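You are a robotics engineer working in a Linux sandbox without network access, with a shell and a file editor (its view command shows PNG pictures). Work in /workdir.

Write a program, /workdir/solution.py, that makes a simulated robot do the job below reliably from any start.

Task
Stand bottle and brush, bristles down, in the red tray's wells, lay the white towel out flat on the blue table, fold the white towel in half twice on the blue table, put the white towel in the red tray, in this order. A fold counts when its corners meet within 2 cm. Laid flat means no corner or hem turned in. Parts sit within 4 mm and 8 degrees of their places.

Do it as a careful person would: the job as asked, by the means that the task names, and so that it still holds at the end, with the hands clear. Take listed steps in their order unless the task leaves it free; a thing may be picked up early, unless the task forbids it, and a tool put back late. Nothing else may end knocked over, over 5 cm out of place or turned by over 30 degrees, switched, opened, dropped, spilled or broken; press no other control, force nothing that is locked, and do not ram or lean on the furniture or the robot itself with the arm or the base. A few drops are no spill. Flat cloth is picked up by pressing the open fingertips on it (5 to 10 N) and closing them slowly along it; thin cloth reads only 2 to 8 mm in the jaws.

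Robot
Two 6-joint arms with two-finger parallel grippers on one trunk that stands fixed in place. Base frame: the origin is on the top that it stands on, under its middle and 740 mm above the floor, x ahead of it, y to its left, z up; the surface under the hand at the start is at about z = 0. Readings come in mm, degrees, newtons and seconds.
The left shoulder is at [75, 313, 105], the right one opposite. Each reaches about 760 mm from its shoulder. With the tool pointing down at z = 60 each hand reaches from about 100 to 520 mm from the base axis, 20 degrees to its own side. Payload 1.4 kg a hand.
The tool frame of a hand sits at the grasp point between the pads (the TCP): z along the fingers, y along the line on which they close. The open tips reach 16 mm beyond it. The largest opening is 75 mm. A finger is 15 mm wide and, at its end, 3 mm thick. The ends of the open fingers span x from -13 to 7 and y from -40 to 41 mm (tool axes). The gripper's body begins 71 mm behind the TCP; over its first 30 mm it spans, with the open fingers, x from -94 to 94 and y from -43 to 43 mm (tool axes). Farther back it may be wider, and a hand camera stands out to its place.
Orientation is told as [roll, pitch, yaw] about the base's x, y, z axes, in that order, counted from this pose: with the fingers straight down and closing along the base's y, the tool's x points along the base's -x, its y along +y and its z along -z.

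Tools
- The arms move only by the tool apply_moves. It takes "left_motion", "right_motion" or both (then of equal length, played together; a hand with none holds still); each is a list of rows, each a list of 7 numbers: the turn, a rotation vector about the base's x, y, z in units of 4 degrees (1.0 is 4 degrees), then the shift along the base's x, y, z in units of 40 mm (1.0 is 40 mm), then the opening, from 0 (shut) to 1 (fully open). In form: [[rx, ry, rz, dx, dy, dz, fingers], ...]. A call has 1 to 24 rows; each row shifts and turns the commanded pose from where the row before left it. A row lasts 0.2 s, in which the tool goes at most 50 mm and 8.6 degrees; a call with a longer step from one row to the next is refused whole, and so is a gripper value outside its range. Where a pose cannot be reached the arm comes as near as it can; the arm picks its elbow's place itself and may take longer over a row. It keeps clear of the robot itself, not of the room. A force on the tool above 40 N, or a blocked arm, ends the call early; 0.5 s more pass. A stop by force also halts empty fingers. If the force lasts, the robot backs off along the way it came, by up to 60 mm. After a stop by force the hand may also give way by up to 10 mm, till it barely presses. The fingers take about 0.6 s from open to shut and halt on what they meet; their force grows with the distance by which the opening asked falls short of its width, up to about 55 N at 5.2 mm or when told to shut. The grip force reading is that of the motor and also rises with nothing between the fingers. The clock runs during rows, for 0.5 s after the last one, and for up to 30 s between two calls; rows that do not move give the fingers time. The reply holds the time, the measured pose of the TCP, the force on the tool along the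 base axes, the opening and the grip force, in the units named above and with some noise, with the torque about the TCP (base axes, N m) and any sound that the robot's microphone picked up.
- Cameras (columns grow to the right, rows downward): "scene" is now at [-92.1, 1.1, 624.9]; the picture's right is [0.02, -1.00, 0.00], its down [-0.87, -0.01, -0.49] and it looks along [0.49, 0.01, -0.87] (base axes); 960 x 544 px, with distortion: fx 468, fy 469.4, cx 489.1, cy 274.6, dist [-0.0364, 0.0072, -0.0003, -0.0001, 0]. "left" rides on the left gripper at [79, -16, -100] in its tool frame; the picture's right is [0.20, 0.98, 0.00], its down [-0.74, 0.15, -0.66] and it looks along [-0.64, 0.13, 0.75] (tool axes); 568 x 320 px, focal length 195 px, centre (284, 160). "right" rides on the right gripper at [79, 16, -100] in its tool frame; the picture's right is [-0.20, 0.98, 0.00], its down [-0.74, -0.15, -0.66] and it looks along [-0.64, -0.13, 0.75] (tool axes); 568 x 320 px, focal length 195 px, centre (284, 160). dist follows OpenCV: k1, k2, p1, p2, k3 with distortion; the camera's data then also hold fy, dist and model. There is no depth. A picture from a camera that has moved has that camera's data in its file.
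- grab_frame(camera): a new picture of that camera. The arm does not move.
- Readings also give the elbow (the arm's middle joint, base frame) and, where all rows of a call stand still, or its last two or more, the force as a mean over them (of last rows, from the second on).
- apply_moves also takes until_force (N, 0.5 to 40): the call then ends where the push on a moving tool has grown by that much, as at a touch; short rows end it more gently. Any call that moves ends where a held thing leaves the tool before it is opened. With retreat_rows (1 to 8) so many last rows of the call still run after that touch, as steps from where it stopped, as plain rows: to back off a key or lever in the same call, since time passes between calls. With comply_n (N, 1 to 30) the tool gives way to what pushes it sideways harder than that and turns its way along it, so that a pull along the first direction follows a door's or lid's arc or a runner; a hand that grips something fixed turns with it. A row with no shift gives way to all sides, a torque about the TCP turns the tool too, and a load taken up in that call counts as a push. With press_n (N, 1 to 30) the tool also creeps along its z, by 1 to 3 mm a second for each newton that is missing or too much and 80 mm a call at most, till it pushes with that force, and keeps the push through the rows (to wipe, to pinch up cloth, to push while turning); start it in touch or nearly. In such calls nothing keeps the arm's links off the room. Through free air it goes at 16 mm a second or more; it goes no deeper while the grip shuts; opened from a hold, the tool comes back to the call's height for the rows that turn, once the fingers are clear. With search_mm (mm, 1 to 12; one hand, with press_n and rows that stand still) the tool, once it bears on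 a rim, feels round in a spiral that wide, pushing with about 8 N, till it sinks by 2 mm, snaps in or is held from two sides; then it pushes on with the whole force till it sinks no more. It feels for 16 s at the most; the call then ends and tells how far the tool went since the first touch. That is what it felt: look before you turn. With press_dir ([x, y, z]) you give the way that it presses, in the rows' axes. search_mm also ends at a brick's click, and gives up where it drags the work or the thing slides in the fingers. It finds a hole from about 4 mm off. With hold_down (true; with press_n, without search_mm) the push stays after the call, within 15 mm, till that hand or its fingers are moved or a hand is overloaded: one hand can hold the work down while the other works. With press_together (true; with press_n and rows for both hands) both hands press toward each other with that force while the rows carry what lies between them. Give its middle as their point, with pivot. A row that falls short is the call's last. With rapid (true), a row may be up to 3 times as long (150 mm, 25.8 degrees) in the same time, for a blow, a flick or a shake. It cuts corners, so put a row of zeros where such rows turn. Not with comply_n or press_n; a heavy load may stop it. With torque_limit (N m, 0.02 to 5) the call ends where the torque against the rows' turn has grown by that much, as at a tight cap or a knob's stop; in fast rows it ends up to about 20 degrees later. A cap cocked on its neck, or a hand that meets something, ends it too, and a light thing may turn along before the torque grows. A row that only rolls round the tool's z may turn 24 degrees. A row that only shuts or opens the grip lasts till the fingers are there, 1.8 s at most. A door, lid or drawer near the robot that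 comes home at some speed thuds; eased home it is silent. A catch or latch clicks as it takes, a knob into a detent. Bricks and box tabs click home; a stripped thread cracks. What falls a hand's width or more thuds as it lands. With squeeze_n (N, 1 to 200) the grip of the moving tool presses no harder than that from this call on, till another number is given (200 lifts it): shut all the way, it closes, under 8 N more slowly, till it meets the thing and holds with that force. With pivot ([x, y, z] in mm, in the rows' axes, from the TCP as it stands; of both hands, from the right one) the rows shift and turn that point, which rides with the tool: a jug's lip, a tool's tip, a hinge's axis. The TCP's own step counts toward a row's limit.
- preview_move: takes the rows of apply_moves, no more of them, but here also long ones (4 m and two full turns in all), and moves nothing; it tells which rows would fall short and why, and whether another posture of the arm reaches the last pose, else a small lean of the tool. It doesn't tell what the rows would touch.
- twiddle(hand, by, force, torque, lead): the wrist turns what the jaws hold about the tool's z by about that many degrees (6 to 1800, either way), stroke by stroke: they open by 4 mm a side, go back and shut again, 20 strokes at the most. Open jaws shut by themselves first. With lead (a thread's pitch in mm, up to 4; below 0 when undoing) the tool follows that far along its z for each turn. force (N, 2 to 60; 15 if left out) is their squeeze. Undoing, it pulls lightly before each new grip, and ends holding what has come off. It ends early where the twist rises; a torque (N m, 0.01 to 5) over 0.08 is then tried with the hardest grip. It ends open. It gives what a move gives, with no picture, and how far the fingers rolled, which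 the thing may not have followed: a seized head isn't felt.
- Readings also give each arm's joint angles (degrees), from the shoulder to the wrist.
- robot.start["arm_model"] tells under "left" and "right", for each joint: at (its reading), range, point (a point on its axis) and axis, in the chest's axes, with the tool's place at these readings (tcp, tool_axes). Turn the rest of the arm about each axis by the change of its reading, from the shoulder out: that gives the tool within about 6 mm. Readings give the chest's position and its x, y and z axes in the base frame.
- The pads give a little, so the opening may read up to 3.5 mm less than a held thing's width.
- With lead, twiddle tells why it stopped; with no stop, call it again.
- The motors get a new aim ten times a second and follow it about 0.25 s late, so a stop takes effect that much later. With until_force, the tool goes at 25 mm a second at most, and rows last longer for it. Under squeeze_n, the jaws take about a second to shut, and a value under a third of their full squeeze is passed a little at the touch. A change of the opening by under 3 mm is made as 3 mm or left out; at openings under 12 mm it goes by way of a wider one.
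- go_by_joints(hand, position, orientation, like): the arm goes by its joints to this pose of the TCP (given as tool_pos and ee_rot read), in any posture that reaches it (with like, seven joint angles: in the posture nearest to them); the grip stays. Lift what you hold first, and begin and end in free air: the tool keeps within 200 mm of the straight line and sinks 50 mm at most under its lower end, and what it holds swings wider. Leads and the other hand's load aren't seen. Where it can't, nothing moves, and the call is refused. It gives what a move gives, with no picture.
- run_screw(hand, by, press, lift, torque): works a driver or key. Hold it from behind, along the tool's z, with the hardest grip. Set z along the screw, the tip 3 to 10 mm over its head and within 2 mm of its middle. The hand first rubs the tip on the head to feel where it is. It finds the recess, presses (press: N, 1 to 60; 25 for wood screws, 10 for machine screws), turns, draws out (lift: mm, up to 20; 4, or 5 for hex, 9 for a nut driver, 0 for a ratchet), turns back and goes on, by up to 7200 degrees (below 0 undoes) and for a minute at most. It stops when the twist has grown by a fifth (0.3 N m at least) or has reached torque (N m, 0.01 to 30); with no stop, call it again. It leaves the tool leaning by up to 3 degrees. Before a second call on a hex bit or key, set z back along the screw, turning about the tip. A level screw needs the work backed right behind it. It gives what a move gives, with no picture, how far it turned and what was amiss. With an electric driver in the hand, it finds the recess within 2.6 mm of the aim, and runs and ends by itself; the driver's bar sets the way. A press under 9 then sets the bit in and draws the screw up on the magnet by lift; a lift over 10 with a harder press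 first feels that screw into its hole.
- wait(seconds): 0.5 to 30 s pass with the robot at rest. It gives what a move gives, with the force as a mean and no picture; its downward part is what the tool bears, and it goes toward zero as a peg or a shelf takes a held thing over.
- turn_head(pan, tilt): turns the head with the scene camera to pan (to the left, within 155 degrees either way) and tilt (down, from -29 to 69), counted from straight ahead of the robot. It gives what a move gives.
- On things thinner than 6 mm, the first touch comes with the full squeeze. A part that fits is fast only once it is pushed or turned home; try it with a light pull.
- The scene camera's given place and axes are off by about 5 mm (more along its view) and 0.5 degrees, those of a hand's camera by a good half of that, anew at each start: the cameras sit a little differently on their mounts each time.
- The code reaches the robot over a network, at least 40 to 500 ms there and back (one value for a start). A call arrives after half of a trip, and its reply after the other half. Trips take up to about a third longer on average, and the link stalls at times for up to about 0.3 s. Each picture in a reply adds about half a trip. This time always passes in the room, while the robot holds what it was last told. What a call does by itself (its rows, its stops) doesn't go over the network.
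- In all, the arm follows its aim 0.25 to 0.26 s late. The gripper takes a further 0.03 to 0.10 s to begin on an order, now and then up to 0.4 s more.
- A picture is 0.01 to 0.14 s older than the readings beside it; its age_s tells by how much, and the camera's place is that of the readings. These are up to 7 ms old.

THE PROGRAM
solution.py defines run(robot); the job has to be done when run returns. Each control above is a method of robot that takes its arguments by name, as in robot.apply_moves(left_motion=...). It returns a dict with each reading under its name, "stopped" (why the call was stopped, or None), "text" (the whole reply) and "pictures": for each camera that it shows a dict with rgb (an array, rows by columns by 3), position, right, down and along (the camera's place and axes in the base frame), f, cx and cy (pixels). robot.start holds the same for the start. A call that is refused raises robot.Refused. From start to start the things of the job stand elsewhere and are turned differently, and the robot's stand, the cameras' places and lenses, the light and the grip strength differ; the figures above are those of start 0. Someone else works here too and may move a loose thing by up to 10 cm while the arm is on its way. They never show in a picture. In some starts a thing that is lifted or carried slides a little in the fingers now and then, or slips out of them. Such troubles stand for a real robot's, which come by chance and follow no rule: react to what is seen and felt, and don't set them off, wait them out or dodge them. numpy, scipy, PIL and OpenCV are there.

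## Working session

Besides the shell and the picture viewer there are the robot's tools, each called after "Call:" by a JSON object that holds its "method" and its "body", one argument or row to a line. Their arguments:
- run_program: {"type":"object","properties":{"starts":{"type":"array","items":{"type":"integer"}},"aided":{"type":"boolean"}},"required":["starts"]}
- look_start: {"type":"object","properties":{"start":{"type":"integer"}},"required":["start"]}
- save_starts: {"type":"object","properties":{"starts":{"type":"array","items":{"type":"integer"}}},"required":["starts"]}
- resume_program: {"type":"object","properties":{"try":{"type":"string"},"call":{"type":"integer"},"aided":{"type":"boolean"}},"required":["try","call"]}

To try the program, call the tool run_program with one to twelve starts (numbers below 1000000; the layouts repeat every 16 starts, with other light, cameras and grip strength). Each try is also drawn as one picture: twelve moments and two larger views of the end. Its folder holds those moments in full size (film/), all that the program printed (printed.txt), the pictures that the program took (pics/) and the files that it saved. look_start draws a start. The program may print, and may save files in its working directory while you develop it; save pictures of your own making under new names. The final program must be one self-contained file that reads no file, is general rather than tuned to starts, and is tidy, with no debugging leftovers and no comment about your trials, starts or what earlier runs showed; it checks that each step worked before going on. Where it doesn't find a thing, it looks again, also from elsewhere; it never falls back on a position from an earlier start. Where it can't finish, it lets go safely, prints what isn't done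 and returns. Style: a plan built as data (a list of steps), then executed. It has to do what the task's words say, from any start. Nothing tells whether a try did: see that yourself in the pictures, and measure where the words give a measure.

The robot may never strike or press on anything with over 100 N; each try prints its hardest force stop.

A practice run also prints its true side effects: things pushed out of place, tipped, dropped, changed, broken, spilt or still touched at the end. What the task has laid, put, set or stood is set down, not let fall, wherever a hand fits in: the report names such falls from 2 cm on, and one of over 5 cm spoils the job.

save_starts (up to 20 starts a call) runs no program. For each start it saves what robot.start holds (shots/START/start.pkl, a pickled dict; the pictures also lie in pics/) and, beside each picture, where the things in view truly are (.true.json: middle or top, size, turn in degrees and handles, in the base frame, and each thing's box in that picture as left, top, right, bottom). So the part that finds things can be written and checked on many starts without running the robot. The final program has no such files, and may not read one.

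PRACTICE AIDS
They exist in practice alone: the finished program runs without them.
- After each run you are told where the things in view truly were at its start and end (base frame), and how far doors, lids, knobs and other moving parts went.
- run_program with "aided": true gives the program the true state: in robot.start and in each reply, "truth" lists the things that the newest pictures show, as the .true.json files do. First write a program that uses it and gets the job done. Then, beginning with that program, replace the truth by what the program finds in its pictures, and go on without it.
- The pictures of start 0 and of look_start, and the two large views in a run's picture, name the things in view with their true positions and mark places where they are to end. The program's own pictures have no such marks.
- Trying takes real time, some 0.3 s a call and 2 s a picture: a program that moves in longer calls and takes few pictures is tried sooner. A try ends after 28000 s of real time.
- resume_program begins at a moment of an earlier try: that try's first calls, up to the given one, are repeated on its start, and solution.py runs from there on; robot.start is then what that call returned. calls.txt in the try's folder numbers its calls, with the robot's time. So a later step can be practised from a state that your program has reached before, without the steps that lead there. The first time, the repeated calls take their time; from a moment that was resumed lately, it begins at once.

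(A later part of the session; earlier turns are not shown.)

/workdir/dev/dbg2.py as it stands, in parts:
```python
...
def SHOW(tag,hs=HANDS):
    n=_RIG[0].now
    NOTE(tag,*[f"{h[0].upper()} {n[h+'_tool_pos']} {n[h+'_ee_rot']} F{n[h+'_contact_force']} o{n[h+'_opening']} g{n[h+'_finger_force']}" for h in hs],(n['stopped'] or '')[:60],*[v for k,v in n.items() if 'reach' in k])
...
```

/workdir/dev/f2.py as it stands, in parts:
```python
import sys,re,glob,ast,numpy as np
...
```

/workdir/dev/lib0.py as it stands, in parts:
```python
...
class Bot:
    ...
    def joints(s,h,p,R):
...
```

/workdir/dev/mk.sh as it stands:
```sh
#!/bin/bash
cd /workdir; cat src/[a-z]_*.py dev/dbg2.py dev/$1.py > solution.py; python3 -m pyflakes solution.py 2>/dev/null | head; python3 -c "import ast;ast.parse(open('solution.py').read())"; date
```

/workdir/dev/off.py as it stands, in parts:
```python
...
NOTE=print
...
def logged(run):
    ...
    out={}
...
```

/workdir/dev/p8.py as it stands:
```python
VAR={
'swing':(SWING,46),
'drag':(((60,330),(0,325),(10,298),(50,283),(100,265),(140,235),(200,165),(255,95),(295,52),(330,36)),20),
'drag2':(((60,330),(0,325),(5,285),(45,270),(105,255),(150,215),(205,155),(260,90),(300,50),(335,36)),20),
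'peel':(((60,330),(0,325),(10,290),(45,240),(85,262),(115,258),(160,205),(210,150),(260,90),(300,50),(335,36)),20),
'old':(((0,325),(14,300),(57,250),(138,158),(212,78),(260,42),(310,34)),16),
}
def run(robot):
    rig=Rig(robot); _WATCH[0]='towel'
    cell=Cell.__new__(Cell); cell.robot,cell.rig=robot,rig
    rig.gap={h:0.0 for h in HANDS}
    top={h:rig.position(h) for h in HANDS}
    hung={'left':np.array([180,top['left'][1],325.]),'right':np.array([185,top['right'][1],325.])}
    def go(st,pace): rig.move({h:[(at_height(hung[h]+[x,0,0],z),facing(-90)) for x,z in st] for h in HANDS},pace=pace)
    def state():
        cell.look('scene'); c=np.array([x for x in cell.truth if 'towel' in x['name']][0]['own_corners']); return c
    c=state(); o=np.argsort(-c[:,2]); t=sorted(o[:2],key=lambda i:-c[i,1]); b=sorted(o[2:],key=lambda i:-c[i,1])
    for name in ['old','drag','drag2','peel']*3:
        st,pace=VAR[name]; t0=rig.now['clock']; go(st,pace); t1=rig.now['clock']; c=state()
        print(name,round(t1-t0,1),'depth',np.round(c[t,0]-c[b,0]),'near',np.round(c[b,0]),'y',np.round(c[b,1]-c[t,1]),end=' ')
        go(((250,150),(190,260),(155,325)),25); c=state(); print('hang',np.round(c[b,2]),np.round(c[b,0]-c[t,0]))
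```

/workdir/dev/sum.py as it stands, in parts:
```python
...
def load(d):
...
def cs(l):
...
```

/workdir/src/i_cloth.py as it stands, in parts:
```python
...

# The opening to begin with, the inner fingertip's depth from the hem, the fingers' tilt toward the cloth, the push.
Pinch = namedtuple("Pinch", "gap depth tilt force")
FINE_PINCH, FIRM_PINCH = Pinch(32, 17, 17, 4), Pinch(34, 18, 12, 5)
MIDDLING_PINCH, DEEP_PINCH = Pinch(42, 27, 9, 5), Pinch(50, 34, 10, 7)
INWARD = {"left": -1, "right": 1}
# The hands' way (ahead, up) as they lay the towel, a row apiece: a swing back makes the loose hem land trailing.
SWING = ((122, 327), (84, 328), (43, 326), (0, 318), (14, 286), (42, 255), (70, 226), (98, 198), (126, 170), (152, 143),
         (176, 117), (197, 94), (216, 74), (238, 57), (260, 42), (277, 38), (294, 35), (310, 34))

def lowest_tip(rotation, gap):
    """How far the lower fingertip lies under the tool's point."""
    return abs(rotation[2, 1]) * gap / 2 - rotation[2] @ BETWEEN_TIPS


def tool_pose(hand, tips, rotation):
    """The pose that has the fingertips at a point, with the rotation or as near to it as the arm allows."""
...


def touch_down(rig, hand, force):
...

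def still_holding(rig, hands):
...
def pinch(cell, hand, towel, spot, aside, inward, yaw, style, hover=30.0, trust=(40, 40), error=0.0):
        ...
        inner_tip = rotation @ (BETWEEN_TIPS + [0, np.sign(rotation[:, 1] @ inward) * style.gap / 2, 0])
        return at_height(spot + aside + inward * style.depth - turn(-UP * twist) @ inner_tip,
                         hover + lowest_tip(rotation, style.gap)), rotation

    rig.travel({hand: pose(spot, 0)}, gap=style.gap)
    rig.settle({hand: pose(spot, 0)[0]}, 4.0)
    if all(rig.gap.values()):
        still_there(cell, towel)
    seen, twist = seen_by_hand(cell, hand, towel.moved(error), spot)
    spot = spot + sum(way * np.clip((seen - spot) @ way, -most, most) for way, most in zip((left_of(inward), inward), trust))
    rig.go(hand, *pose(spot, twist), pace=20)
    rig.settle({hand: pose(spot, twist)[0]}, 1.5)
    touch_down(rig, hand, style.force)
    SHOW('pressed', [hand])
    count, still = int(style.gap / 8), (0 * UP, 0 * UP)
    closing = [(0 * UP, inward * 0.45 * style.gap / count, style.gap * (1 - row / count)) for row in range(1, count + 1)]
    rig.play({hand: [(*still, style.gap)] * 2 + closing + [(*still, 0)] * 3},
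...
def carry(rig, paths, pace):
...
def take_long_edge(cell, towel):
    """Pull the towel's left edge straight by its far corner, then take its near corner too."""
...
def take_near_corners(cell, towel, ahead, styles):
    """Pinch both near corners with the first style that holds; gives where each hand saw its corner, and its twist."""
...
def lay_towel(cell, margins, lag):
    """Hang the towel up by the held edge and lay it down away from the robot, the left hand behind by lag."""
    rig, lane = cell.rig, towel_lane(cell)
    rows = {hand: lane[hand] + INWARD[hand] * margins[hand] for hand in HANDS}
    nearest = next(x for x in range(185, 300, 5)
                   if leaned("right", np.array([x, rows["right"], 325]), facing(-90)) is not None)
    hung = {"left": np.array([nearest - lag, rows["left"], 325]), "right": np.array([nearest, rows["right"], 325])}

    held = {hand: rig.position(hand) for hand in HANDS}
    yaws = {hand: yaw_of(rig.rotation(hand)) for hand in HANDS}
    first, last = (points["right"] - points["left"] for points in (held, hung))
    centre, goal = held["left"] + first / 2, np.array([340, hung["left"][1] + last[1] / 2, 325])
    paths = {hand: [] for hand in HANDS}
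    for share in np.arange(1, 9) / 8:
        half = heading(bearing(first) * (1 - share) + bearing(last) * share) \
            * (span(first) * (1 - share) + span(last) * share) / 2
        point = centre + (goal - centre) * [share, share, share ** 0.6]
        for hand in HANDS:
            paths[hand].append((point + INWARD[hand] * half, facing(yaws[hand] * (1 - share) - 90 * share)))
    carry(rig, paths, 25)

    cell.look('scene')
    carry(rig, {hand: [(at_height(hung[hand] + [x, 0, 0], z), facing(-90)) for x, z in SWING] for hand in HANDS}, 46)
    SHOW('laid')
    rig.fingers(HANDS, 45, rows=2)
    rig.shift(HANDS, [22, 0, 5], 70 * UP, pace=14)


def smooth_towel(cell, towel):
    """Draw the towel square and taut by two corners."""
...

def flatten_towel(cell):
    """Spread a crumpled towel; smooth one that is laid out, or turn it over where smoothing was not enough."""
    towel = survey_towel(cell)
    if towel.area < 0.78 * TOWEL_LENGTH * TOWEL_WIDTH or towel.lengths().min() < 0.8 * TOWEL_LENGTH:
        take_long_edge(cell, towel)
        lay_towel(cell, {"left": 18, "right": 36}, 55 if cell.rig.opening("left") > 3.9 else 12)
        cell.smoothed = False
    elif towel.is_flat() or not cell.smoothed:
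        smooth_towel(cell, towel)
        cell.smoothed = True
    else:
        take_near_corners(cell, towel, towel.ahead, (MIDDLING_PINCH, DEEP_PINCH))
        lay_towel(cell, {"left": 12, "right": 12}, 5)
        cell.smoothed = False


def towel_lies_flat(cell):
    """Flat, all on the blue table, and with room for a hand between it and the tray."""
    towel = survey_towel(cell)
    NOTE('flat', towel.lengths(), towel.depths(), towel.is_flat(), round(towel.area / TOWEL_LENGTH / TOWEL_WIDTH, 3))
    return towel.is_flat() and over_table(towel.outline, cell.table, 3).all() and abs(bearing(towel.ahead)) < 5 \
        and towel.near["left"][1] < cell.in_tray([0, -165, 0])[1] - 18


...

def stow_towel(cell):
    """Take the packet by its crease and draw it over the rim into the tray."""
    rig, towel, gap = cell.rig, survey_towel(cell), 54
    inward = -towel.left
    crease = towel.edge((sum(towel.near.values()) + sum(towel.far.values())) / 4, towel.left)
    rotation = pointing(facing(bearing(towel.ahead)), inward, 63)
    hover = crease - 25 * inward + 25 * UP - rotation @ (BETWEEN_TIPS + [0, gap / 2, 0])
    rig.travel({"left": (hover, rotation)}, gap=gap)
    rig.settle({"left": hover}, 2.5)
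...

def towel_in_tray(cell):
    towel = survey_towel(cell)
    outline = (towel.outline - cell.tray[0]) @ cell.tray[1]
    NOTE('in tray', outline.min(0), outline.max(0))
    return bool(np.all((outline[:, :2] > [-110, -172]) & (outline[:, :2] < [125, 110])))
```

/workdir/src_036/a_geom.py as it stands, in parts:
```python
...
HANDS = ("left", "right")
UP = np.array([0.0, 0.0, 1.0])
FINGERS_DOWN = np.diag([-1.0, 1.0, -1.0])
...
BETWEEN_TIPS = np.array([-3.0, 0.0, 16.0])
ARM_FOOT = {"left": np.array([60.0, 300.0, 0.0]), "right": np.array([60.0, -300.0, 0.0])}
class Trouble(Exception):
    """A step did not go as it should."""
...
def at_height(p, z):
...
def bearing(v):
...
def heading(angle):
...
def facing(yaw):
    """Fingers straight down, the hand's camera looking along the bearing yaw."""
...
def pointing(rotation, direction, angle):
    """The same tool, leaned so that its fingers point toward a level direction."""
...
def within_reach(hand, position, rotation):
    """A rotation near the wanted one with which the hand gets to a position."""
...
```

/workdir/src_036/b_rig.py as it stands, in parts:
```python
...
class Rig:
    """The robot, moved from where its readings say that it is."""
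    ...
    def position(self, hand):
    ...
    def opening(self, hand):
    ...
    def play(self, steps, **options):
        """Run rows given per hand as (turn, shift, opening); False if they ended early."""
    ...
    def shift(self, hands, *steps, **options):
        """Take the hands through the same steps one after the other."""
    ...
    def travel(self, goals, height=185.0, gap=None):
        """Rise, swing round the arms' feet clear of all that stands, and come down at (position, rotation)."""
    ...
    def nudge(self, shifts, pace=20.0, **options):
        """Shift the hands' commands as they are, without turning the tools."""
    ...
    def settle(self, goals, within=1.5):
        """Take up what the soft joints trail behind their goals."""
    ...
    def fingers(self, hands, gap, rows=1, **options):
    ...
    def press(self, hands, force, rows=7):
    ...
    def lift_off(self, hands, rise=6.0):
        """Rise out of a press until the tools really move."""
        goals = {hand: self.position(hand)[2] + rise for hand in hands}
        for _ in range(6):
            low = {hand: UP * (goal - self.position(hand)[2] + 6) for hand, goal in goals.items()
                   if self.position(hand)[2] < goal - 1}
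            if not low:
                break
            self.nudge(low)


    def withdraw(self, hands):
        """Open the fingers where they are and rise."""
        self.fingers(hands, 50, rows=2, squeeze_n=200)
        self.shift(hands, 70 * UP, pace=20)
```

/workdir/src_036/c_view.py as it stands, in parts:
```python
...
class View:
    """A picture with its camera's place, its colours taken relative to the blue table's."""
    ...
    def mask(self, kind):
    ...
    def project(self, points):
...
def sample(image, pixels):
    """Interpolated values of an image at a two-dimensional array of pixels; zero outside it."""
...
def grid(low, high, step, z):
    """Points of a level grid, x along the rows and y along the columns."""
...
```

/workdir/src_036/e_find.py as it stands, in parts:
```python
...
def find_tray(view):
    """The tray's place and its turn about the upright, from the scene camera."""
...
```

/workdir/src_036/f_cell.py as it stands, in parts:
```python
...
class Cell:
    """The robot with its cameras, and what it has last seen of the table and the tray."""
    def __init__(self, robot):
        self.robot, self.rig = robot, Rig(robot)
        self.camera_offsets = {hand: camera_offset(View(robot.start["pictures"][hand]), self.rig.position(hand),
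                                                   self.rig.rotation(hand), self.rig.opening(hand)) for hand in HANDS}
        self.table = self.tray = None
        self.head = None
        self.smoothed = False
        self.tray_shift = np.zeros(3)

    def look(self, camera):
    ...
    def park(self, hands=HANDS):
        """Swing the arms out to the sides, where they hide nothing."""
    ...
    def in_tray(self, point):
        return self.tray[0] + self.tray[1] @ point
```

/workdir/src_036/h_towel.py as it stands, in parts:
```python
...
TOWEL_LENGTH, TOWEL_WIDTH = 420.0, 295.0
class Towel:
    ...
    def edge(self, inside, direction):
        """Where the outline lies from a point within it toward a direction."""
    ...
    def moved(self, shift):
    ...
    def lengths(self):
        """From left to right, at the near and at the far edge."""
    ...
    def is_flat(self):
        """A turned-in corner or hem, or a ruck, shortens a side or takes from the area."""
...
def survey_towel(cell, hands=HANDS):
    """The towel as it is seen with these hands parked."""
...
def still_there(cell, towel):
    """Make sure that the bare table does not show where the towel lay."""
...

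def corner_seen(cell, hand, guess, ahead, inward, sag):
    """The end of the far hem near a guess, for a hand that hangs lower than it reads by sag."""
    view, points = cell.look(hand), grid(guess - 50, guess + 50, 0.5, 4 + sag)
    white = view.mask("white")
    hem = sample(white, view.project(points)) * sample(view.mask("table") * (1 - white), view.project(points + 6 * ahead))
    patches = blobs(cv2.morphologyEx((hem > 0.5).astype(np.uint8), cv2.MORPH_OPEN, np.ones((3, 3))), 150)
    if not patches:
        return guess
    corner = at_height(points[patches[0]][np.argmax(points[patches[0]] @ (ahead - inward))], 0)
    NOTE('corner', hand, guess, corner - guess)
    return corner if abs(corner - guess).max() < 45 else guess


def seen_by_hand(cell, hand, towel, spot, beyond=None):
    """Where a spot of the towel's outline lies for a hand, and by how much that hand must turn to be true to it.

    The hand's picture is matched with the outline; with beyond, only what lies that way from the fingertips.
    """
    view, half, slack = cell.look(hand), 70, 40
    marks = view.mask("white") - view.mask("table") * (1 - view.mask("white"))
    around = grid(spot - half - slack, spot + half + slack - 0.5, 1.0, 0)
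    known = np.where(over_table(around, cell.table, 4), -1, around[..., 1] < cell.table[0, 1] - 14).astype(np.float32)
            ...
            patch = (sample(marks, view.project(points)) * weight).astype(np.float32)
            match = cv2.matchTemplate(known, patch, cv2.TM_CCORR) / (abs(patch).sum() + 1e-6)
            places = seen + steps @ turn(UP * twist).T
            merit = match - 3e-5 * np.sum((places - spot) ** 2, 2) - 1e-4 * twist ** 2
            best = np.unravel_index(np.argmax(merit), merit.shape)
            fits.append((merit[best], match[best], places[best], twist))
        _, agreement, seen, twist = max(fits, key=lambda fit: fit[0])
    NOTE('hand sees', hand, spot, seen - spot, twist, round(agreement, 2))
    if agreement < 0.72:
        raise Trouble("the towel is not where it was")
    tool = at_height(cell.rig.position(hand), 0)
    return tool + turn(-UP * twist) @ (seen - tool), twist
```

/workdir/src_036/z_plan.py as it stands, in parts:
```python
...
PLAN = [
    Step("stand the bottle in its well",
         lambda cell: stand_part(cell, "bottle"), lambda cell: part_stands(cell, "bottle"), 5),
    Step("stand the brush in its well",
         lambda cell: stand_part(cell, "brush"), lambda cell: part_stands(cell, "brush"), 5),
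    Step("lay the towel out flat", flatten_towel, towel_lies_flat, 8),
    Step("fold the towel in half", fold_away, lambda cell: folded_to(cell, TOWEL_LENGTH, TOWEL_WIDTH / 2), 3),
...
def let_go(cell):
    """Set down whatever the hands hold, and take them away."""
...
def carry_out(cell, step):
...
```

```bash
cd /workdir && python3 - <<'E'
s=open('dev/p8.py').read()
s=s.replace("'swing':(SWING,46),","""'swing':(SWING,46),
'sw+old':(((138,158),(212,78),(260,42),(310,34)),16),
'sw+peel':(((85,262),(115,258),(160,205),(210,150),(260,90),(300,50),(335,36)),20),
'sw+peel2':(((70,280),(115,272),(160,215),(210,155),(260,95),(300,52),(335,36)),20),
'sw+drag':(((105,255),(150,215),(205,155),(260,90),(300,50),(335,36)),20),""")
s=s.replace("t0=rig.now['clock']; go","t0=rig.now['clock']; name[:3]=='sw+' and (go(SWING[:6],46),print(np.round(state()[b][:,[0,2]]).tolist(),end=' ')); go")
s=s.replace("['old','drag','drag2','peel']*3","['sw+peel','sw+peel2','sw+drag','sw+old']*3")
open('dev/p8.py','w').write(s)
E
bash dev/mk.sh p8
```

```text
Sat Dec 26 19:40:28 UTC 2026
```

Call:
{"method": "resume_program", "body": {
  "try": "037_start0",
  "call": 189,
  "aided": true
}}

```text
start 0: the program ran to its end; ended at 531 s after 79 calls; force stops 0; side effects: blot towel is still touched; picture: runs/040_start0/film.png
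truly, at the start (base frame, mm): green spotter bottle middle [471.0, 396.0, 62.0], turned 180.0 degrees; tamping brush middle [511.0, 201.0, 53.0], turned -144.0 degrees; white towel middle [343.0, -215.0, 9.0], its own corners [[350.0, -307.0, 9.0], [555.0, -96.0, 18.0], [234.0, -71.0, 3.0], [179.0, -355.0, 3.0]], 67% lying open; blue table top [265.0, 10.0, 0.0], turned -90.0 degrees; red tray top [265.0, 168.0, 4.0], turned 90.0 degrees; red tray middle [265.0, 200.0, 18.0], turned 90.0 degrees; red carpet disc middle [291.0, -570.0, 24.0], turned 90.0 degrees; blue carpet disc middle [237.0, -570.0, 24.0], turned 90.0 degrees; clear press plate middle [255.0, 830.0, 20.0], turned 90.0 degrees; disc stand middle [210.0, -570.0, 9.0], turned 90.0 degrees; clear press plate middle [165.0, 830.0, 20.0], turned 90.0 degrees; green carpet disc middle [183.0, -570.0, 24.0], turned 90.0 degrees; plate board middle [165.0, 830.0, 9.0], turned 90.0 degrees; collecting vial middle [300.0, -665.0, 28.0], turned 90.0 degrees; yellow carpet disc middle [129.0, -570.0, 24.0], turned 90.0 degrees; collecting vial middle [248.0, -665.0, 28.0], turned 90.0 degrees
truly, at the end (base frame, mm): green spotter bottle middle [221.0, 331.0, 66.0], turned -149.0 degrees; tamping brush middle [311.0, 332.0, 57.0], turned -90.0 degrees; white towel middle [343.0, -234.0, 167.0], its own corners [[327.0, -450.0, 19.0], [337.0, -437.0, 316.0], [338.0, -24.0, 296.0], [357.0, -31.0, 23.0]], 7% lying open; blue table top [265.0, 10.0, 0.0], turned -90.0 degrees; red tray top [265.0, 168.0, 4.0], turned 90.0 degrees; red carpet disc middle [291.0, -570.0, 24.0], turned 90.0 degrees; blue carpet disc middle [237.0, -570.0, 24.0], turned 90.0 degrees; green carpet disc middle [183.0, -570.0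, 24.0], turned 90.0 degrees; disc stand middle [210.0, -570.0, 9.0], turned 90.0 degrees; collecting vial middle [300.0, -665.0, 28.0], turned 90.0 degrees; yellow carpet disc middle [129.0, -570.0, 24.0], turned 90.0 degrees; red tray middle [265.0, 200.0, 18.0], turned 90.0 degrees; collecting vial middle [248.0, -665.0, 28.0], turned 90.0 degrees; collecting vial middle [196.0, -665.0, 28.0], turned 90.0 degrees; collecting vial middle [144.0, -665.0, 28.0], turned 90.0 degrees
[[253.0, 3.0], [196.0, 4.0]] sw+peel 10.0 depth [212. 282.] near [301. 239.] y [-28.  -8.] hang [33. 19.] [50. 26.]
[[241.0, 10.0], [195.0, 3.0]] sw+peel2 10.8 depth [265. 282.] near [244. 240.] y [ -8. -11.] hang [30. 20.] [42. -7.]
[[238.0, 5.0], [176.0, 4.0]] sw+drag 10.5 depth [265. 282.] near [246. 242.] y [ -6. -11.] hang [24. 20.] [30. 13.]
[[240.0, 4.0], [182.0, 3.0]] sw+old 10.8 depth [232. 283.] near [253. 215.] y [-21. -10.] hang [23. 24.] [ 43. -24.]
[[234.0, 3.0], [174.0, 4.0]] sw+peel 9.9 depth [266. 282.] near [244. 241.] y [ -8. -11.] hang [35. 20.] [ 46. -15.]
[[218.0, 3.0], [179.0, 3.0]] sw+peel2 11.6 depth [266. 281.] near [246. 242.] y [ -6. -10.] hang [26. 21.] [ 41. -21.]
[[237.0, 3.0], [178.0, 3.0]] sw+drag 10.0 depth [266. 282.] near [247. 241.] y [ -6. -10.] hang [27. 22.] [ 46. -22.]
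[[233.0, 3.0], [179.0, 3.0]] sw+old 11.1 depth [268. 282.] near [218. 216.] y [ -7. -11.] hang [24. 22.] [ 29. -18.]
[[233.0, 3.0], [181.0, 3.0]] sw+peel 10.0 depth [266. 282.] near [247. 240.] y [-4. -7.] hang [24. 23.] [ 37. -25.]
[[213.0, 3.0], [182.0, 3.0]] sw+peel2 11.3 depth [266. 282.] near [247. 240.] y [-4. -9.] hang [29. 23.] [ 33. -24.]
[[182.0, 3.0], [176.0, 4.0]] sw+drag 10.2 depth [264. 281.] near [250. 242.] y [-3. -6.] hang [21. 20.] [ 34. -26.]
[[200.0, 3.0], [181.0, 3.0]] sw+old 11.1 depth [267. 282.] near [221. 216.] y [ -7. -11.] hang [25. 22.] [ 31. -26.]
```

```bash
cd /workdir && sed -n 55,77p src/d_shapes.py; head -22 runs/037_start55/notes.txt | cut -c1-210; grep -l "left the tool" runs/0[23]*/notes.txt | while read f; do grep -H "left the tool" $f | grep CUT | awk '$2<130' | sed -E 's/runs.//; s/.notes.txt//; s/F\[[^]]*\]//' | cut -c1-125; done; ls -d runs/0[23]*_start* | wc -l
```

```text
    def __init__(self, *loops):
        self.loops = loops

    def edges(self, view, position, rotation):
        loops = [loop @ rotation.T + position for loop in self.loops]
        loops = [along_loop(loop, loop[:, :2], 3.0) for loop in loops]
        points, across = map(np.vstack, zip(*loops))
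        lengthwise = view.project(points + np.c_[-across[:, 1], across[:, 0], 0 * across[:, 0]]) - view.project(points)
        return points, lengthwise[:, ::-1] * [1, -1] / np.maximum(np.linalg.norm(lengthwise, axis=1), 1e-6)[:, None]

    @staticmethod
    def contrast(view, strips):
        red = sample(view.rgb[..., 0], strips)
        sides = np.maximum(np.roll(red, 5, 1), np.roll(red, -5, 1)) + (np.roll(red, 5, 1) + np.roll(red, -5, 1)) / 2
        return 2 * np.maximum(red - sides / 2, 0) / (red + 10) * (sample(view.red, strips) > 0.5)


BOTTLE = Solid([ring(19, 0), ring(19, 74), ring(8.5, 93)], [ring(10.5, 94), ring(10.5, 108)],
               [ring(3.5, 108), ring(1.8, 124)])
BRUSH = Solid([rectangle(15, 11, 0), rectangle(15, 11, 20)], [rectangle(17, 13, 20), rectangle(17, 13, 32)],
              [ring(7.5, 32), ring(7.5, 62)], [ring(7.5, 62), ring(10.7, 96), ring(7.8, 106)])
FINGER = np.array([[7.7, 0, 10.4], [7.7, 2, 10.4], [-7.3, 0, 10.4], [4.7, 0, -45.6], [4.7, 17, -45.6], [-54.3, 0, -45.6]])
ROUND_WELL, SQUARE_WELL = np.array([-44.8, 131.0, 4.0]), np.array([44.9, 131.0, 4.0])
   0.0 STEP <lambda>
   4.8 look 000 scene  [450.0, 3.0, 62.0] yaw 151.0 tilt 0
  12.9 look 001 left  [450.0, 3.0, 62.0] yaw 151.0 tilt 0
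  18.5 look 002 left  [450.0, 3.0, 62.0] yaw 151.0 tilt 0
  23.3 look 003 left  [450.0, 5.0, 62.0] yaw 152.0 tilt 0
  23.3 quarter [1.25]
  25.6 CUT L [451.3, -1.2, 118.4] [1.4, -21.8, -36.2] F[-1.1, 1.6, -2.3] o21.4 g31.9 stopped in row 4 (left hand): the held thing left the tool; 
  25.6 trouble L [451.3, -1.2, 118.4] [1.4, -21.8, -36.2] F[-1.1, 1.6, -2.3] o21.4 g31.9 R [30.1, -756.2, 190.5] [-0.3, -24.9, -93.7] F[0.4, 1.0, -0.8] o75.0 g0.1 stopped in row 4 (left hand): the held thing le
  27.8 CUT L [454.8, -4.2, 116.0] [1.2, -25.0, -36.0] F[-0.1, 1.1, -0.3] o21.2 g31.0 stopped in row 4 (left hand): the force on the tool changed 
  37.2 look 004 scene  [457.0, -1.0, 62.0] yaw 157.0 tilt 0
  37.2 in well bottle [-0.2 -0.7 -0.2] 0.15
  37.2 STEP <lambda>
  37.2 look 005 scene  [457.0, -1.0, 62.0] yaw 157.0 tilt 0
  45.1 look 006 left  [457.0, -1.0, 62.0] yaw 157.0 tilt 0
  50.6 look 007 left  [457.0, -1.0, 62.0] yaw 157.0 tilt 0
  55.3 look 008 left  [457.0, -1.0, 62.0] yaw 157.0 tilt 0
  59.6 look 009 left  [458.0, -1.0, 62.0] yaw 157.0 tilt 0
  59.6 quarter [1.82]
  62.3 CUT L [421.4, 25.6, 113.4] [1.1, -19.6, -41.5] F[-0.9, 0.0, -0.9] o7.8 g0.0 stopped in row 5 (left hand): the held thing left the tool; 
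  62.3 trouble L [421.4, 25.6, 113.4] [1.1, -19.6, -41.5] F[-0.9, 0.0, -0.9] o7.8 g0.0 R [29.8, -756.4, 255.9] [-0.5, -36.8, -93.5] F[-1.0, -1.4, 1.5] o50.0 g0.0 stopped in row 5 (left hand): the held thing lef
  75.4 look 010 scene  [458.0, -2.0, 62.0] yaw 150.0 tilt 0
  75.4 in well bottle [-0.4 -0.2 -0.2] 0.17
022_start6:  32.8 CUT L [338.0, 233.4, 115.8] [3.2, -19.3, -23.4]  o0.0 g0.0 stopped in row 8 (left hand): the held thing lef
028_start11:  31.3 CUT L [392.4, 249.3, 116.9] [1.4, -19.6, -5.1]  o0.0 g0.0 stopped in row 5 (left hand): the held thing lef
029_start11:  39.2 CUT L [403.6, 242.1, 116.1] [1.3, -20.3, -6.5]  o21.3 g35.9 stopped in row 4 (left hand): the held thing l
032_start34:  30.6 CUT L [227.5, 326.1, 108.8] [-0.7, -19.9, -43.9]  o9.5 g0.0 stopped in row 15 (left hand): the held thing 
036_start63:  23.4 CUT L [502.2, 213.0, 110.0] [1.0, -19.4, -10.1]  o0.0 g12.7 stopped in row 4 (left hand): the held thing l
037_start55:  25.6 CUT L [451.3, -1.2, 118.4] [1.4, -21.8, -36.2]  o21.4 g31.9 stopped in row 4 (left hand): the held thing l
037_start55:  62.3 CUT L [421.4, 25.6, 113.4] [1.1, -19.6, -41.5]  o7.8 g0.0 stopped in row 5 (left hand): the held thing lef
122
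```

```bash
cd /workdir && python3 - <<'E'
p='src/i_cloth.py'; s=open(p).read()
a=s.index("# The hands' way (ahead, up)"); b=s.index("\n\ndef lowest_tip")
s=s[:a]+s[b:]
s=s.replace('''    cell.look('scene')
    carry(rig, {hand: [(at_height(hung[hand] + [x, 0, 0], z), facing(-90)) for x, z in SWING] for hand in HANDS}, 46)
''','''    cell.look('scene')
    stations = (60, 330), (0, 325), (5, 288), (45, 271), (103, 256), (148, 216), (203, 153), (256, 88), (296, 48), (328, 35)
    carry(rig, {hand: [(at_height(hung[hand] + [x, 0, 0], z), facing(-90)) for x, z in stations] for hand in HANDS}, 19)
''')
s=s.replace('''    """Hang the towel up by the held edge and lay it down away from the robot, the left hand behind by lag."""''',
'''    """Hang the towel up by the held edge and lay it down away from the robot, the left hand behind by lag.

    The loose hem is first dragged a little way, which pulls it out where it has landed tucked under.
    """''')
# agreement
s=s.replace('''# The opening to begin with, the inner fingertip's depth from the hem, the fingers' tilt toward the cloth, the push.
Pinch = namedtuple("Pinch", "gap depth tilt force")
FINE_PINCH, FIRM_PINCH = Pinch(32, 17, 17, 4), Pinch(34, 18, 12, 5)
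MIDDLING_PINCH, DEEP_PINCH = Pinch(42, 27, 9, 5), Pinch(50, 34, 10, 7)''','''# The opening to begin with, the inner fingertip's depth from the hem, the fingers' tilt toward the cloth, the push,
# and how well the hand's picture has to agree with the towel's outline.
Pinch = namedtuple("Pinch", "gap depth tilt force agreement")
FINE_PINCH, FIRM_PINCH = Pinch(32, 17, 17, 4, 0.72), Pinch(34, 18, 12, 5, 0.72)
MIDDLING_PINCH, DEEP_PINCH = Pinch(42, 27, 9, 5, 0.68), Pinch(50, 34, 10, 7, 0.5)''')
s=s.replace("seen, twist = seen_by_hand(cell, hand, towel.moved(error), spot)","seen, twist = seen_by_hand(cell, hand, towel.moved(error), spot, style.agreement)")
a=s.index("def flatten_towel"); b=s.index("def towel_lies_flat")
s=s[:a]+'''def flatten_towel(cell):
    """Spread a crumpled towel; smooth one that is laid out, or turn it over where smoothing is not enough."""
    towel = survey_towel(cell)
    spread, before, cell.towel_was = towel.area / TOWEL_LENGTH / TOWEL_WIDTH, cell.towel_was, None
    if spread < 0.78 or towel.lengths().min() < 0.8 * TOWEL_LENGTH:
        take_long_edge(cell, towel)
        lay_towel(cell, {"left": 18, "right": 36}, 55 if cell.rig.opening("left") > 3.9 else 12)
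        cell.towel_was = "laid"
    elif before == "smoothed" and not towel.is_flat() or before == "laid" and spread < 0.93:
        take_near_corners(cell, towel, towel.ahead, (MIDDLING_PINCH, DEEP_PINCH))
        lay_towel(cell, {"left": 12, "right": 12}, 5)
        cell.towel_was = "laid"
    else:
        smooth_towel(cell, towel)
        cell.towel_was = "smoothed"


'''+s[b:]
a=s.index("def stow_towel"); b=s.index("def towel_in_tray")
s=s[:a]+'''def scoop_crease(cell, towel, crease):
    """Slide the left hand's lower finger under the packet's crease and close on all its layers."""
    rig, inward, gap = cell.rig, -towel.left, 54
    rotation = pointing(facing(bearing(towel.ahead)), inward, 63)
    hover = crease - 25 * inward + 25 * UP - rotation @ (BETWEEN_TIPS + [0, gap / 2, 0])
    rig.travel({"left": (hover, rotation)}, gap=gap)
    rig.settle({"left": hover}, 2.5)
    still_there(cell, towel)
    touch_down(rig, "left", 4)
    rig.lift_off(["left"], 2)
    rig.nudge({"left": 22 * inward}, pace=7.5)
    rig.press(["left"], 2, rows=4)
    rig.nudge({"left": 15 * inward + 2 * UP}, pace=5)
    SHOW('under', ['left'])
    rig.play({"left": [(0 * UP, -1.2 * UP * (20 < opening < 46), opening) for opening in (*range(gap - 4, 20, -4), 14, 7, 0, 0)]})


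def nip_crease(cell, crease):
    """Take the packet's crease from above, as is needed where it lies by or in the tray."""
    rig = cell.rig
    if cell.from_tray(crease)[1] > 70:
        raise Trouble("no hand fits between the towel and the wells")
    rig.travel({"left": tool_pose("left", crease + cell.tray_shift + [0, -10, 80], facing(0))}, gap=44)
    rig.nudge({"left": -55 * UP}, pace=6, until_force=12)
    rig.press(["left"], 5, rows=10)
    rig.fingers(["left"], 0, rows=7, press_n=5, press_dir=[0, 0, -1])
    rig.fingers(["left"], 0, rows=2)


def stow_towel(cell):
    """Take the packet by its crease and draw it over the rim into the tray, until its open end is inside too."""
    rig, towel = cell.rig, survey_towel(cell)
    crease = towel.edge((sum(towel.near.values()) + sum(towel.far.values())) / 4, towel.left)
    if cell.from_tray(crease)[1] < -320:
        scoop_crease(cell, towel, crease)
    else:
        nip_crease(cell, crease)
    rig.lift_off(["left"])
    SHOW('crease', ['left'])
    still_holding(rig, ["left"])

    def poses(*stations):
        return [(cell.in_tray([0, y, z]) + cell.tray_shift, pointing(facing(0), heading(-90), tilt))
                for y, z, tilt in stations if y > min(cell.from_tray(crease)[1], 10)]

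    lifted = rig.position("left") + [0, 25, 28], pointing(rig.rotation("left"), heading(90), 13)
    carry(rig, {"left": [lifted] + poses((-250, 80, 35), (-210, 105, 35), (-130, 105, 35))}, 14)
    carry(rig, {"left": poses((-35, 95, 35), (15, 72, 15), (42, 46, 0))}, 14)
    more = np.clip(-136 - packet_end(cell), 0, 40)
    NOTE('more', more)
    carry(rig, {"left": poses((42 + more, 46, -0.6 * more))}, 10)
    SHOW('stowed', ['left']); cell.look('scene')
    rig.fingers(["left"], 36)
    rig.shift(["left"], [0, -10 - more, 90], pace=15)


'''+s[b:]
s=s.replace('''    outline = (towel.outline - cell.tray[0]) @ cell.tray[1]
''','''    outline = cell.from_tray(towel.outline)
''').replace("> [-110, -172]) & (outline[:, :2] < [125, 110])","> [-110, -163]) & (outline[:, :2] < [130, 112])")
s=s.replace('''def towel_in_tray(cell):
    towel = survey_towel(cell)
    outline = cell.from_tray(towel.outline)
''','''def towel_in_tray(cell):
    outline = cell.from_tray(survey_towel(cell).outline)
''')
open(p,'w').write(s)

p='src/h_towel.py'; s=open(p).read()
s=s.replace("def seen_by_hand(cell, hand, towel, spot, beyond=None):","def seen_by_hand(cell, hand, towel, spot, least=0.72, beyond=None):").replace("if agreement < 0.72:","if agreement < least:")
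s=s.replace('''def corner_seen(''','''def packet_end(cell):
    """The y, in the tray's axes, at which the white of the packet begins."""
    view, points = cell.look("scene"), grid((-60, -230), (60, -60), 2.0, 18)
    white = sample(view.mask("white"), view.project(cell.tray[0] + points @ cell.tray[1].T)).mean(1) > 0.25
    return points[white, 0, 1].min(initial=-60)


def corner_seen(''')
open(p,'w').write(s)

p='src/f_cell.py'; s=open(p).read()
s=s.replace("self.smoothed = False","self.towel_was = None")
s=s.replace('''        return self.tray[0] + self.tray[1] @ point
''','''        return self.tray[0] + self.tray[1] @ point

    def from_tray(self, points):
        return (points - self.tray[0]) @ self.tray[1]
''')
open(p,'w').write(s)

p='src/b_rig.py'; s=open(p).read()
s=s.replace('''            self.nudge(low)


    def withdraw(self, hands):
        """Open the fingers where they are and rise."""
        self.fingers(hands, 50, rows=2, squeeze_n=200)
        self.shift(hands, 70 * UP, pace=20)
''','''            self.nudge(low)

    def withdraw(self, hands):
        """Open the fingers where they are and rise; an arm that is at a joint's end rises by its joints."""
        for hand in hands:
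            self.fingers([hand], 50, rows=2, squeeze_n=200)
            goal = self.position(hand) + 70 * UP
            if not self.go(hand, goal, pace=20) and self.position(hand)[2] < goal[2] - 35:
                rotation = within_reach(hand, goal + 50 * UP, facing(bearing(goal - ARM_FOOT[hand]))) @ FINGERS_DOWN
                with suppress(self.robot.Refused):
                    self.now = self.robot.go_by_joints(
                        hand=hand, position=(goal + 50 * UP).tolist(),
                        orientation=Rotation.from_matrix(rotation).as_euler("xyz", degrees=True).tolist())
''')
open(p,'w').write(s)
p='src/z_plan.py'; s=open(p).read()
s=s.replace("towel_lies_flat, 8)","towel_lies_flat, 10)")
open(p,'w').write(s)
E
python3 - <<'E'
exec(open('/workdir/dev/off.py').read())
exec(open('/workdir/dev/f2.py').read().split('for run in')[0])
class C: pass
for run in ('031','036'):
  for d in sorted(glob.glob(f'/workdir/runs/{run}_start*')):
    L=[l for n,l in load(d) if n=='stow_towel']
    if not L: continue
    ls=L[0]; LG=logged(d); i=[j for j,l in enumerate(ls) if 'stowed' in l]
    if not i: continue
    i=i[0]; c=C(); c.tray=find_tray(View(LG[ls[0].split()[2]+'_scene'][0])); c.look=lambda k:View(LG[ls[i+1].split()[2]+'_scene'][0])
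    s=int(d.split('start')[1]); off={5:-50,11:-50,7:-100,8:-100,14:50,15:100}.get(s%16,0)
    print(run,s,packet_end(c),'true',cs(ls[i+1])[0][:,1].min()-200-off,[l[8:].strip() for l in ls if 'in tray' in l])
E
grep -E "^[0-9]+ (47[0-9]|48[0-7])\." runs/036_start57/calls.txt
```

```text
031 16 -124.0 true -128.0 ['n tray [ -67.7 -124.5    5. ] [90.2 93.   5. ]']
031 17 -138.0 true -134.0 ['n tray [ -81.1 -142.7    5. ] [77.4 82.9  5. ]']
031 19 -122.0 true -123.0 ['n tray [ -79.6 -120.9    5. ] [81.8 94.   5. ]']
031 20 -132.0 true -130.0 ['n tray [ -80.2 -130.3    5. ] [85.9 97.8  5. ]']
031 21 -130.0 true -135.0 ['n tray [ -67.2 -130.9    5. ] [89.1 82.6  5. ]']
031 22 -146.0 true -147.0 ['n tray [ -75.7 -148.3    5. ] [94.9 78.4  5. ]']
031 23 -170.0 true -148.0 ['n tray [ -79.5 -156.8    5. ] [88.5 70.1  5. ]']
031 24 -168.0 true -133.0 ['n tray [ -81.  -133.1    5. ] [86.1 83.9  5. ]']
031 25 -136.0 true -143.0 ['n tray [ -69.4 -141.5    5. ] [101.6  77.8   5. ]']
031 30 -144.0 true -142.0 ['n tray [ -80.9 -140.2    5. ] [92.8 84.7  5. ]']
031 31 -128.0 true -126.0 ['n tray [ -81.6 -125.8    5. ] [79.5 92.9  5. ]']
036 50 -120.0 true -123.0 ['n tray [ -57.6 -120.3    5. ] [106.   92.5   5. ]']
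036 51 -122.0 true -119.0 ['n tray [ -79.5 -122.1    5. ] [83.7 98.7  5. ]']
036 52 -122.0 true -121.0 ['n tray [ -69.8 -120.9    5. ] [91.3 96.6  5. ]']
036 53 -138.0 true -137.0 ['n tray [ -74.5 -138.9    5. ] [91.3 86.4  5. ]']
036 55 -170.0 true -148.0 ['n tray [ -78.6 -159.4    5. ] [94.1 70.2  5. ]']
036 56 -170.0 true -142.0 ['n tray [ -80.4 -141.1    5. ] [78. 77.  5.]']
036 57 -162.0 true -170.0 ['n tray [ -64.6 -166.5    5. ] [127.6  61.2   5. ]']
036 59 -142.0 true -141.0 ['n tray [ -71.6 -142.3    5. ] [86.7 89.3  5. ]']
036 62 -134.0 true -124.0 ['n tray [ -80.9 -134.9    5. ] [77.9 92.   5. ]']
036 63 -140.0 true -142.0 ['n tray [ -65.  -140.3    5. ] [97.8 79.8  5. ]']
264 471.6 s apply_moves
265 476.1 s apply_moves
266 476.6 s grab_frame
267 477.3 s grab_frame
268 483.9 s apply_moves
269 486.6 s apply_moves
```

```bash
cd /workdir && python3 - <<'E'
p='src/h_towel.py'; s=open(p).read()
s=s.replace('''    white = sample(view.mask("white"), view.project(cell.tray[0] + points @ cell.tray[1].T)).mean(1) > 0.25
    return points[white, 0, 1].min(initial=-60)''','''    white = sample(view.mask("white"), view.project(cell.tray[0] + points @ cell.tray[1].T)) > 0.5
    white = cv2.morphologyEx(white.astype(np.uint8), cv2.MORPH_OPEN, np.ones((5, 5)))
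    return points[white.mean(1) > 0.25, 0, 1].min(initial=-60)''')
open(p,'w').write(s)
E
cat > /tmp/q4.py <<'E'
exec(open('/workdir/dev/off.py').read())
exec(open('/workdir/dev/f2.py').read().split('for run in')[0])
class C: pass
for run in ('031','036'):
  for d in sorted(glob.glob(f'/workdir/runs/{run}_start*')):
    L=[l for n,l in load(d) if n=='stow_towel']
    if not L: continue
    ls=L[0]; LG=logged(d); i=[j for j,l in enumerate(ls) if 'stowed' in l]
    if not i: continue
    i=i[0]; c=C(); c.tray=find_tray(View(LG[ls[0].split()[2]+'_scene'][0])); c.look=lambda k:View(LG[ls[i+1].split()[2]+'_scene'][0])
    s=int(d.split('start')[1]); off={5:-50,11:-50,7:-100,8:-100,14:50,15:100}.get(s%16,0)
    print(s,int(packet_end(c)-(cs(ls[i+1])[0][:,1].min()-200-off)),end='; ')
E
python3 /tmp/q4.py
cat > dev/p9.py <<'E'
FROM=6
def run(robot):
    cell=Cell.__new__(Cell); cell.robot,cell.rig=robot,Rig(robot); cell.table=cell.tray=cell.head=cell.towel_was=None
    cell.tray_shift=np.array([16.9,-14.1,0]); cell.camera_offsets={h:np.zeros(3) for h in HANDS}
    for step in PLAN[FROM:]:
        print(step.name,carry_out(cell,step))
    NOTE('STEP end'); cell.look('scene')
E
bash dev/mk.sh p9
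```

```text
16 4; 17 -4; 19 1; 20 -2; 21 5; 22 1; 23 -4; 24 3; 25 7; 30 0; 31 0; 50 3; 51 -3; 52 -1; 53 -1; 55 -10; 56 2; 57 8; 59 -1; 62 -10; 63 2; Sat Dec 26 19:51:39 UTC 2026
```

Call:
{"method": "resume_program", "body": {
  "try": "036_start57",
  "call": 266,
  "aided": true
}}

```text
start 57: the program ran to its end; ended at 512 s after 18 calls; force stops 0; side effects: none; picture: runs/041_start57/film.png
truly, at the start (base frame, mm): green spotter bottle middle [423.0, 122.0, 62.0], turned -107.0 degrees; tamping brush middle [537.0, 190.0, 53.0], turned 138.0 degrees; white towel middle [300.0, -242.0, 9.0], its own corners [[330.0, -330.0, 9.0], [477.0, -75.0, 18.0], [160.0, -129.0, 3.0], [175.0, -418.0, 3.0]], 66% lying open; blue table top [265.0, 10.0, 0.0], turned -90.0 degrees; red tray top [265.0, 168.0, 4.0], turned 90.0 degrees; red tray middle [265.0, 200.0, 18.0], turned 90.0 degrees; red carpet disc middle [291.0, -570.0, 24.0], turned 90.0 degrees; blue carpet disc middle [237.0, -570.0, 24.0], turned 90.0 degrees; disc stand middle [210.0, -570.0, 9.0], turned 90.0 degrees; green carpet disc middle [183.0, -570.0, 24.0], turned 90.0 degrees; collecting vial middle [300.0, -665.0, 28.0], turned 90.0 degrees; yellow carpet disc middle [129.0, -570.0, 24.0], turned 90.0 degrees; collecting vial middle [248.0, -665.0, 28.0], turned 90.0 degrees; collecting vial middle [196.0, -665.0, 28.0], turned 90.0 degrees
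truly, at the end (base frame, mm): green spotter bottle middle [221.0, 331.0, 66.0], turned -122.0 degrees; tamping brush middle [311.0, 331.0, 57.0], turned 90.0 degrees; white towel middle [278.0, 165.0, 17.0], its own corners [[340.0, 60.0, 13.0], [345.0, 58.0, 7.0], [351.0, 77.0, 27.0], [336.0, 50.0, 16.0]], 27% lying open; blue table top [265.0, 10.0, 0.0], turned -90.0 degrees; red tray top [265.0, 167.0, 4.0], turned 90.0 degrees; white extractor lid middle [65.0, -745.0, 21.0], turned 90.0 degrees; leaflet middle [-109.0, -870.0, 133.0], turned 90.0 degrees; collecting vial middle [196.0, -665.0, 28.0], turned 90.0 degrees; residue extractor middle [222.0, -860.0, 46.0], turned 90.0 degrees; collecting vial middle [248.0, -665.0, 28.0], turned 90.0 degrees; plate board middle [165.0, 830.0, 9.0], turned 90.0 degrees; green carpet disc middle [183.0, -570.0, 24.0], turned 90.0 degrees; disc stand middle [210.0, -570.0, 9.0], turned 90.0 degrees; blue carpet disc middle [237.0, -570.0, 24.0], turned 90.0 degrees; collecting vial middle [300.0, -665.0, 28.0], turned 90.0 degrees; clear press plate middle [255.0, 830.0, 20.0], turned 90.0 degrees
put the towel in the tray True
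```

```bash
cd /workdir && cat > dev/p10.py <<'E'
def run(robot):
    cell=Cell.__new__(Cell); cell.robot,cell.rig=robot,Rig(robot)
    let_go(cell); print(cell.rig.position('left'),cell.rig.now['left_ee_rot']); cell.park(); print(cell.rig.position('left'))
E
bash dev/mk.sh p10
```

```text
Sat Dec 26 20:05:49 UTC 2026
```

Call:
{"method": "resume_program", "body": {
  "try": "036_start57",
  "call": 269
}}

```text
start 57: the program ran to its end; ended at 499 s after 6 calls; force stops 1, the hardest at 52 N; side effects: none; picture: runs/042_start57/film.png
truly, at the start (base frame, mm): green spotter bottle middle [423.0, 122.0, 62.0], turned -107.0 degrees; tamping brush middle [537.0, 190.0, 53.0], turned 138.0 degrees; white towel middle [300.0, -242.0, 9.0], its own corners [[330.0, -330.0, 9.0], [477.0, -75.0, 18.0], [160.0, -129.0, 3.0], [175.0, -418.0, 3.0]], 66% lying open; blue table top [265.0, 10.0, 0.0], turned -90.0 degrees; red tray top [265.0, 168.0, 4.0], turned 90.0 degrees; red tray middle [265.0, 200.0, 18.0], turned 90.0 degrees; red carpet disc middle [291.0, -570.0, 24.0], turned 90.0 degrees; blue carpet disc middle [237.0, -570.0, 24.0], turned 90.0 degrees; disc stand middle [210.0, -570.0, 9.0], turned 90.0 degrees; green carpet disc middle [183.0, -570.0, 24.0], turned 90.0 degrees; collecting vial middle [300.0, -665.0, 28.0], turned 90.0 degrees; yellow carpet disc middle [129.0, -570.0, 24.0], turned 90.0 degrees; collecting vial middle [248.0, -665.0, 28.0], turned 90.0 degrees; collecting vial middle [196.0, -665.0, 28.0], turned 90.0 degrees
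truly, at the end (base frame, mm): green spotter bottle middle [221.0, 331.0, 66.0], turned -122.0 degrees; tamping brush middle [311.0, 331.0, 57.0], turned 89.0 degrees; white towel middle [275.0, 144.0, 18.0], its own corners [[328.0, 41.0, 25.0], [333.0, 41.0, 20.0], [327.0, 44.0, 47.0], [321.0, 30.0, 45.0]], 27% lying open; blue table top [265.0, 10.0, 0.0], turned -90.0 degrees; red tray top [265.0, 167.0, 4.0], turned 90.0 degrees; white extractor lid middle [65.0, -745.0, 21.0], turned 90.0 degrees; clear press plate middle [75.0, 830.0, 20.0], turned 90.0 degrees; leaflet middle [-109.0, -870.0, 133.0], turned 90.0 degrees; clear press plate middle [165.0, 830.0, 20.0], turned 90.0 degrees; plate board middle [165.0, 830.0, 9.0], turned 90.0 degrees; collecting vial middle [196.0, -665.0, 28.0], turned 90.0 degrees; residue extractor middle [222.0, -860.0, 46.0], turned 90.0 degrees; collecting vial middle [248.0, -665.0, 28.0], turned 90.0 degrees; green carpet disc middle [183.0, -570.0, 24.0], turned 90.0 degrees; clear press plate middle [255.0, 830.0, 20.0], turned 90.0 degrees; disc stand middle [210.0, -570.0, 9.0], turned 90.0 degrees
[297.7 276.2 253.5] [-0.2, -25.1, -6.3]
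[ 48.1 645.6 192.6]
```

```bash
cd /workdir && python3 dev/sum.py 036 f1 | cut -c1-150; python3 dev/sum.py 036 f2 | cut -c1-210; grep -l chase runs/036*/notes.txt
```

```text
 48 
 49 
 50 F1 o2.2/2.4 over L-18,-6,16 R-13,3,17 => L(-6,-10,10) R(-6,6,10) bot L0,-1 R-1,0 lean 6,-6| 
 51 F1 o2.5/2.2 over L-20,-8,11 R-11,-4,15 => L(-5,-16,14) R(-2,-2,14) bot L-3,1 R2,-1 lean 14,-12| 
 52 F1 o2.5/2.2 over L-21,-4,17 R-11,-1,15 => L(-3,-12,15) R(-4,1,14) bot L-1,0 R0,0 lean 17,-12| 
 53 
 55 F1 o2.2/1.5 over L-19,-3,27 R-5,6,9 => L(-2,-10,16) R(-4,5,10) bot L0,0 R0,0 lean 28,-23| 
 56 F1 o2.2/2.4 over L-20,3,21 R-14,-3,18 => L(-5,-5,15) R(-1,1,14) bot L0,0 R-1,0 lean 24,-20| 
 57 F1 o2.3/2.3 over L-17,-6,22 R-15,-3,17 => L(0,-8,11) R(-6,0,15) bot L-2,0 R-1,0 lean 12,-8| 
 59 F1 o2.2/2.5 over L-19,2,26 R-11,-7,14 => L(-1,-1,16) R(2,-1,13) bot L1,-1 R1,-2 lean 22,-19| 
 62 F1 o2.3/2.5 over L-18,-4,15 R-16,0,13 => L(-1,-9,13) R(-2,-4,13) bot L2,-1 R0,-1 lean 11,-8| 
 63 F1 o2.2/2.5 over L-17,-8,14 R-11,-5,14 => L(-5,-12,9) R(-3,-2,14) bot L-1,-1 R0,-1 lean 5,-3| 
 48 check failed: lay the towel out flat; check failed: lay the towel out flat; check failed: lay the towel out flat; check failed: lay the towel out flat; check failed: lay the towel out flat; check failed: la
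 49 lay the towel out flat: the towel is not where it was; check failed: lay the towel out flat; lay the towel out flat: the towel is not where it was; check failed: lay the towel out flat; lay the towel out fl
 50 D L(-7,-9) R(-7,6) c2 338,-23 c1 333,-443| g90 F2 o5.4 c0(-6,5) c2(-9,-1) c3(-16,-6) S17| ST o9.0 c0(-6,3) c2(-1,2) c3(-13,-2) S13 c1 345,79,7| 
 51 D L(-5,-15) R(-3,-3) c2 347,-14 c1 332,-435| g90 F2 o5.1 c0(-1,-4) c2(-6,-2) c3(-12,-10) S16| ST o8.7 c0(-2,-5) c2(3,1) c3(-7,-6) S12 c1 328,87,7| 
 52 D L(-2,-13) R(-4,1) c2 347,-23 c1 331,-442| g90 F2 o4.0 c0(-3,1) c2(-8,-3) c3(-10,-8) S13| ST o8.8 c0(-2,1) c2(2,-1) c3(-8,-5) S11 c1 331,84,7| 
 53 D L(-17,-7) R(-10,4) c2 344,-80 c1 337,-500| g90 F2 o4.0 c0(-11,3) c2(-8,-4) c3(-27,-16) S31| ST o8.6 c0(-11,-1) c2(-3,-2) c3(-27,-14) S30 c1 339,27,7| fold the towel in half: the towel is not in the finger
 55 D L(-4,-9) R(-4,4) c2 346,-124 c1 333,-543| g90 F2 o4.2 c0(-4,3) c2(-2,-4) c3(-4,-13) S16| ST o7.1 c0(-3,0) c2(6,4) c3(1,-6) S11 c1 334,-42,7| 
 56 D L(-6,-5) R(-2,0) c2 346,-121 c1 327,-541| g90 F2 o3.8 c0(0,0) c2(-10,11) c3(-13,-2) S15| ST o8.4 c0(-1,-2) c2(-4,13) c3(-12,-2) S17 c1 319,-40,7| 
 57 D L(-1,-7) R(-6,1) c2 337,-24 c1 327,-444| g90 F2 o3.9 c0(-5,-1) c2(-13,-6) c3(-9,-18) S20| ST o8.3 c0(-5,0) c2(-6,3) c3(-12,-10) S16 c1 333,41,20| ST o c0(-5,0) c2(-6,3) c3(-12,-10) S16 c1 333,41,20| check
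 59 D L(-1,-1) R(3,0) c2 344,-71 c1 317,-490| g90 F2 o3.8 c0(5,3) c2(-5,-2) c3(-7,-22) S28| ST o8.5 c0(8,6) c2(4,-3) c3(1,-20) S27 c1 330,29,7| check failed: lay the towel out flat; check failed: lay the towel 
 62 D L(-1,-9) R(-3,-4) c2 344,30 c1 317,-391| g90 F2 o4.0 c0(-1,-5) c2(-1,0) c3(1,-9) S9| ST o7.9 c0(-1,-6) c2(5,3) c3(5,-6) S11 c1 322,132,7| 
 63 D L(-5,-12) R(-4,-1) c2 340,81 c1 335,-340| g90 F2 o3.9 c0(-3,-2) c2(-12,-8) c3(-15,-12) S19| ST o7.6 c0(-5,-5) c2(-6,-12) c3(-17,-14) S22 c1 344,172,7| stand the bottle in its well: the bottle was stopped 
runs/036_start51/notes.txt
runs/036_start52/notes.txt
runs/036_start59/notes.txt
runs/036_start62/notes.txt
```

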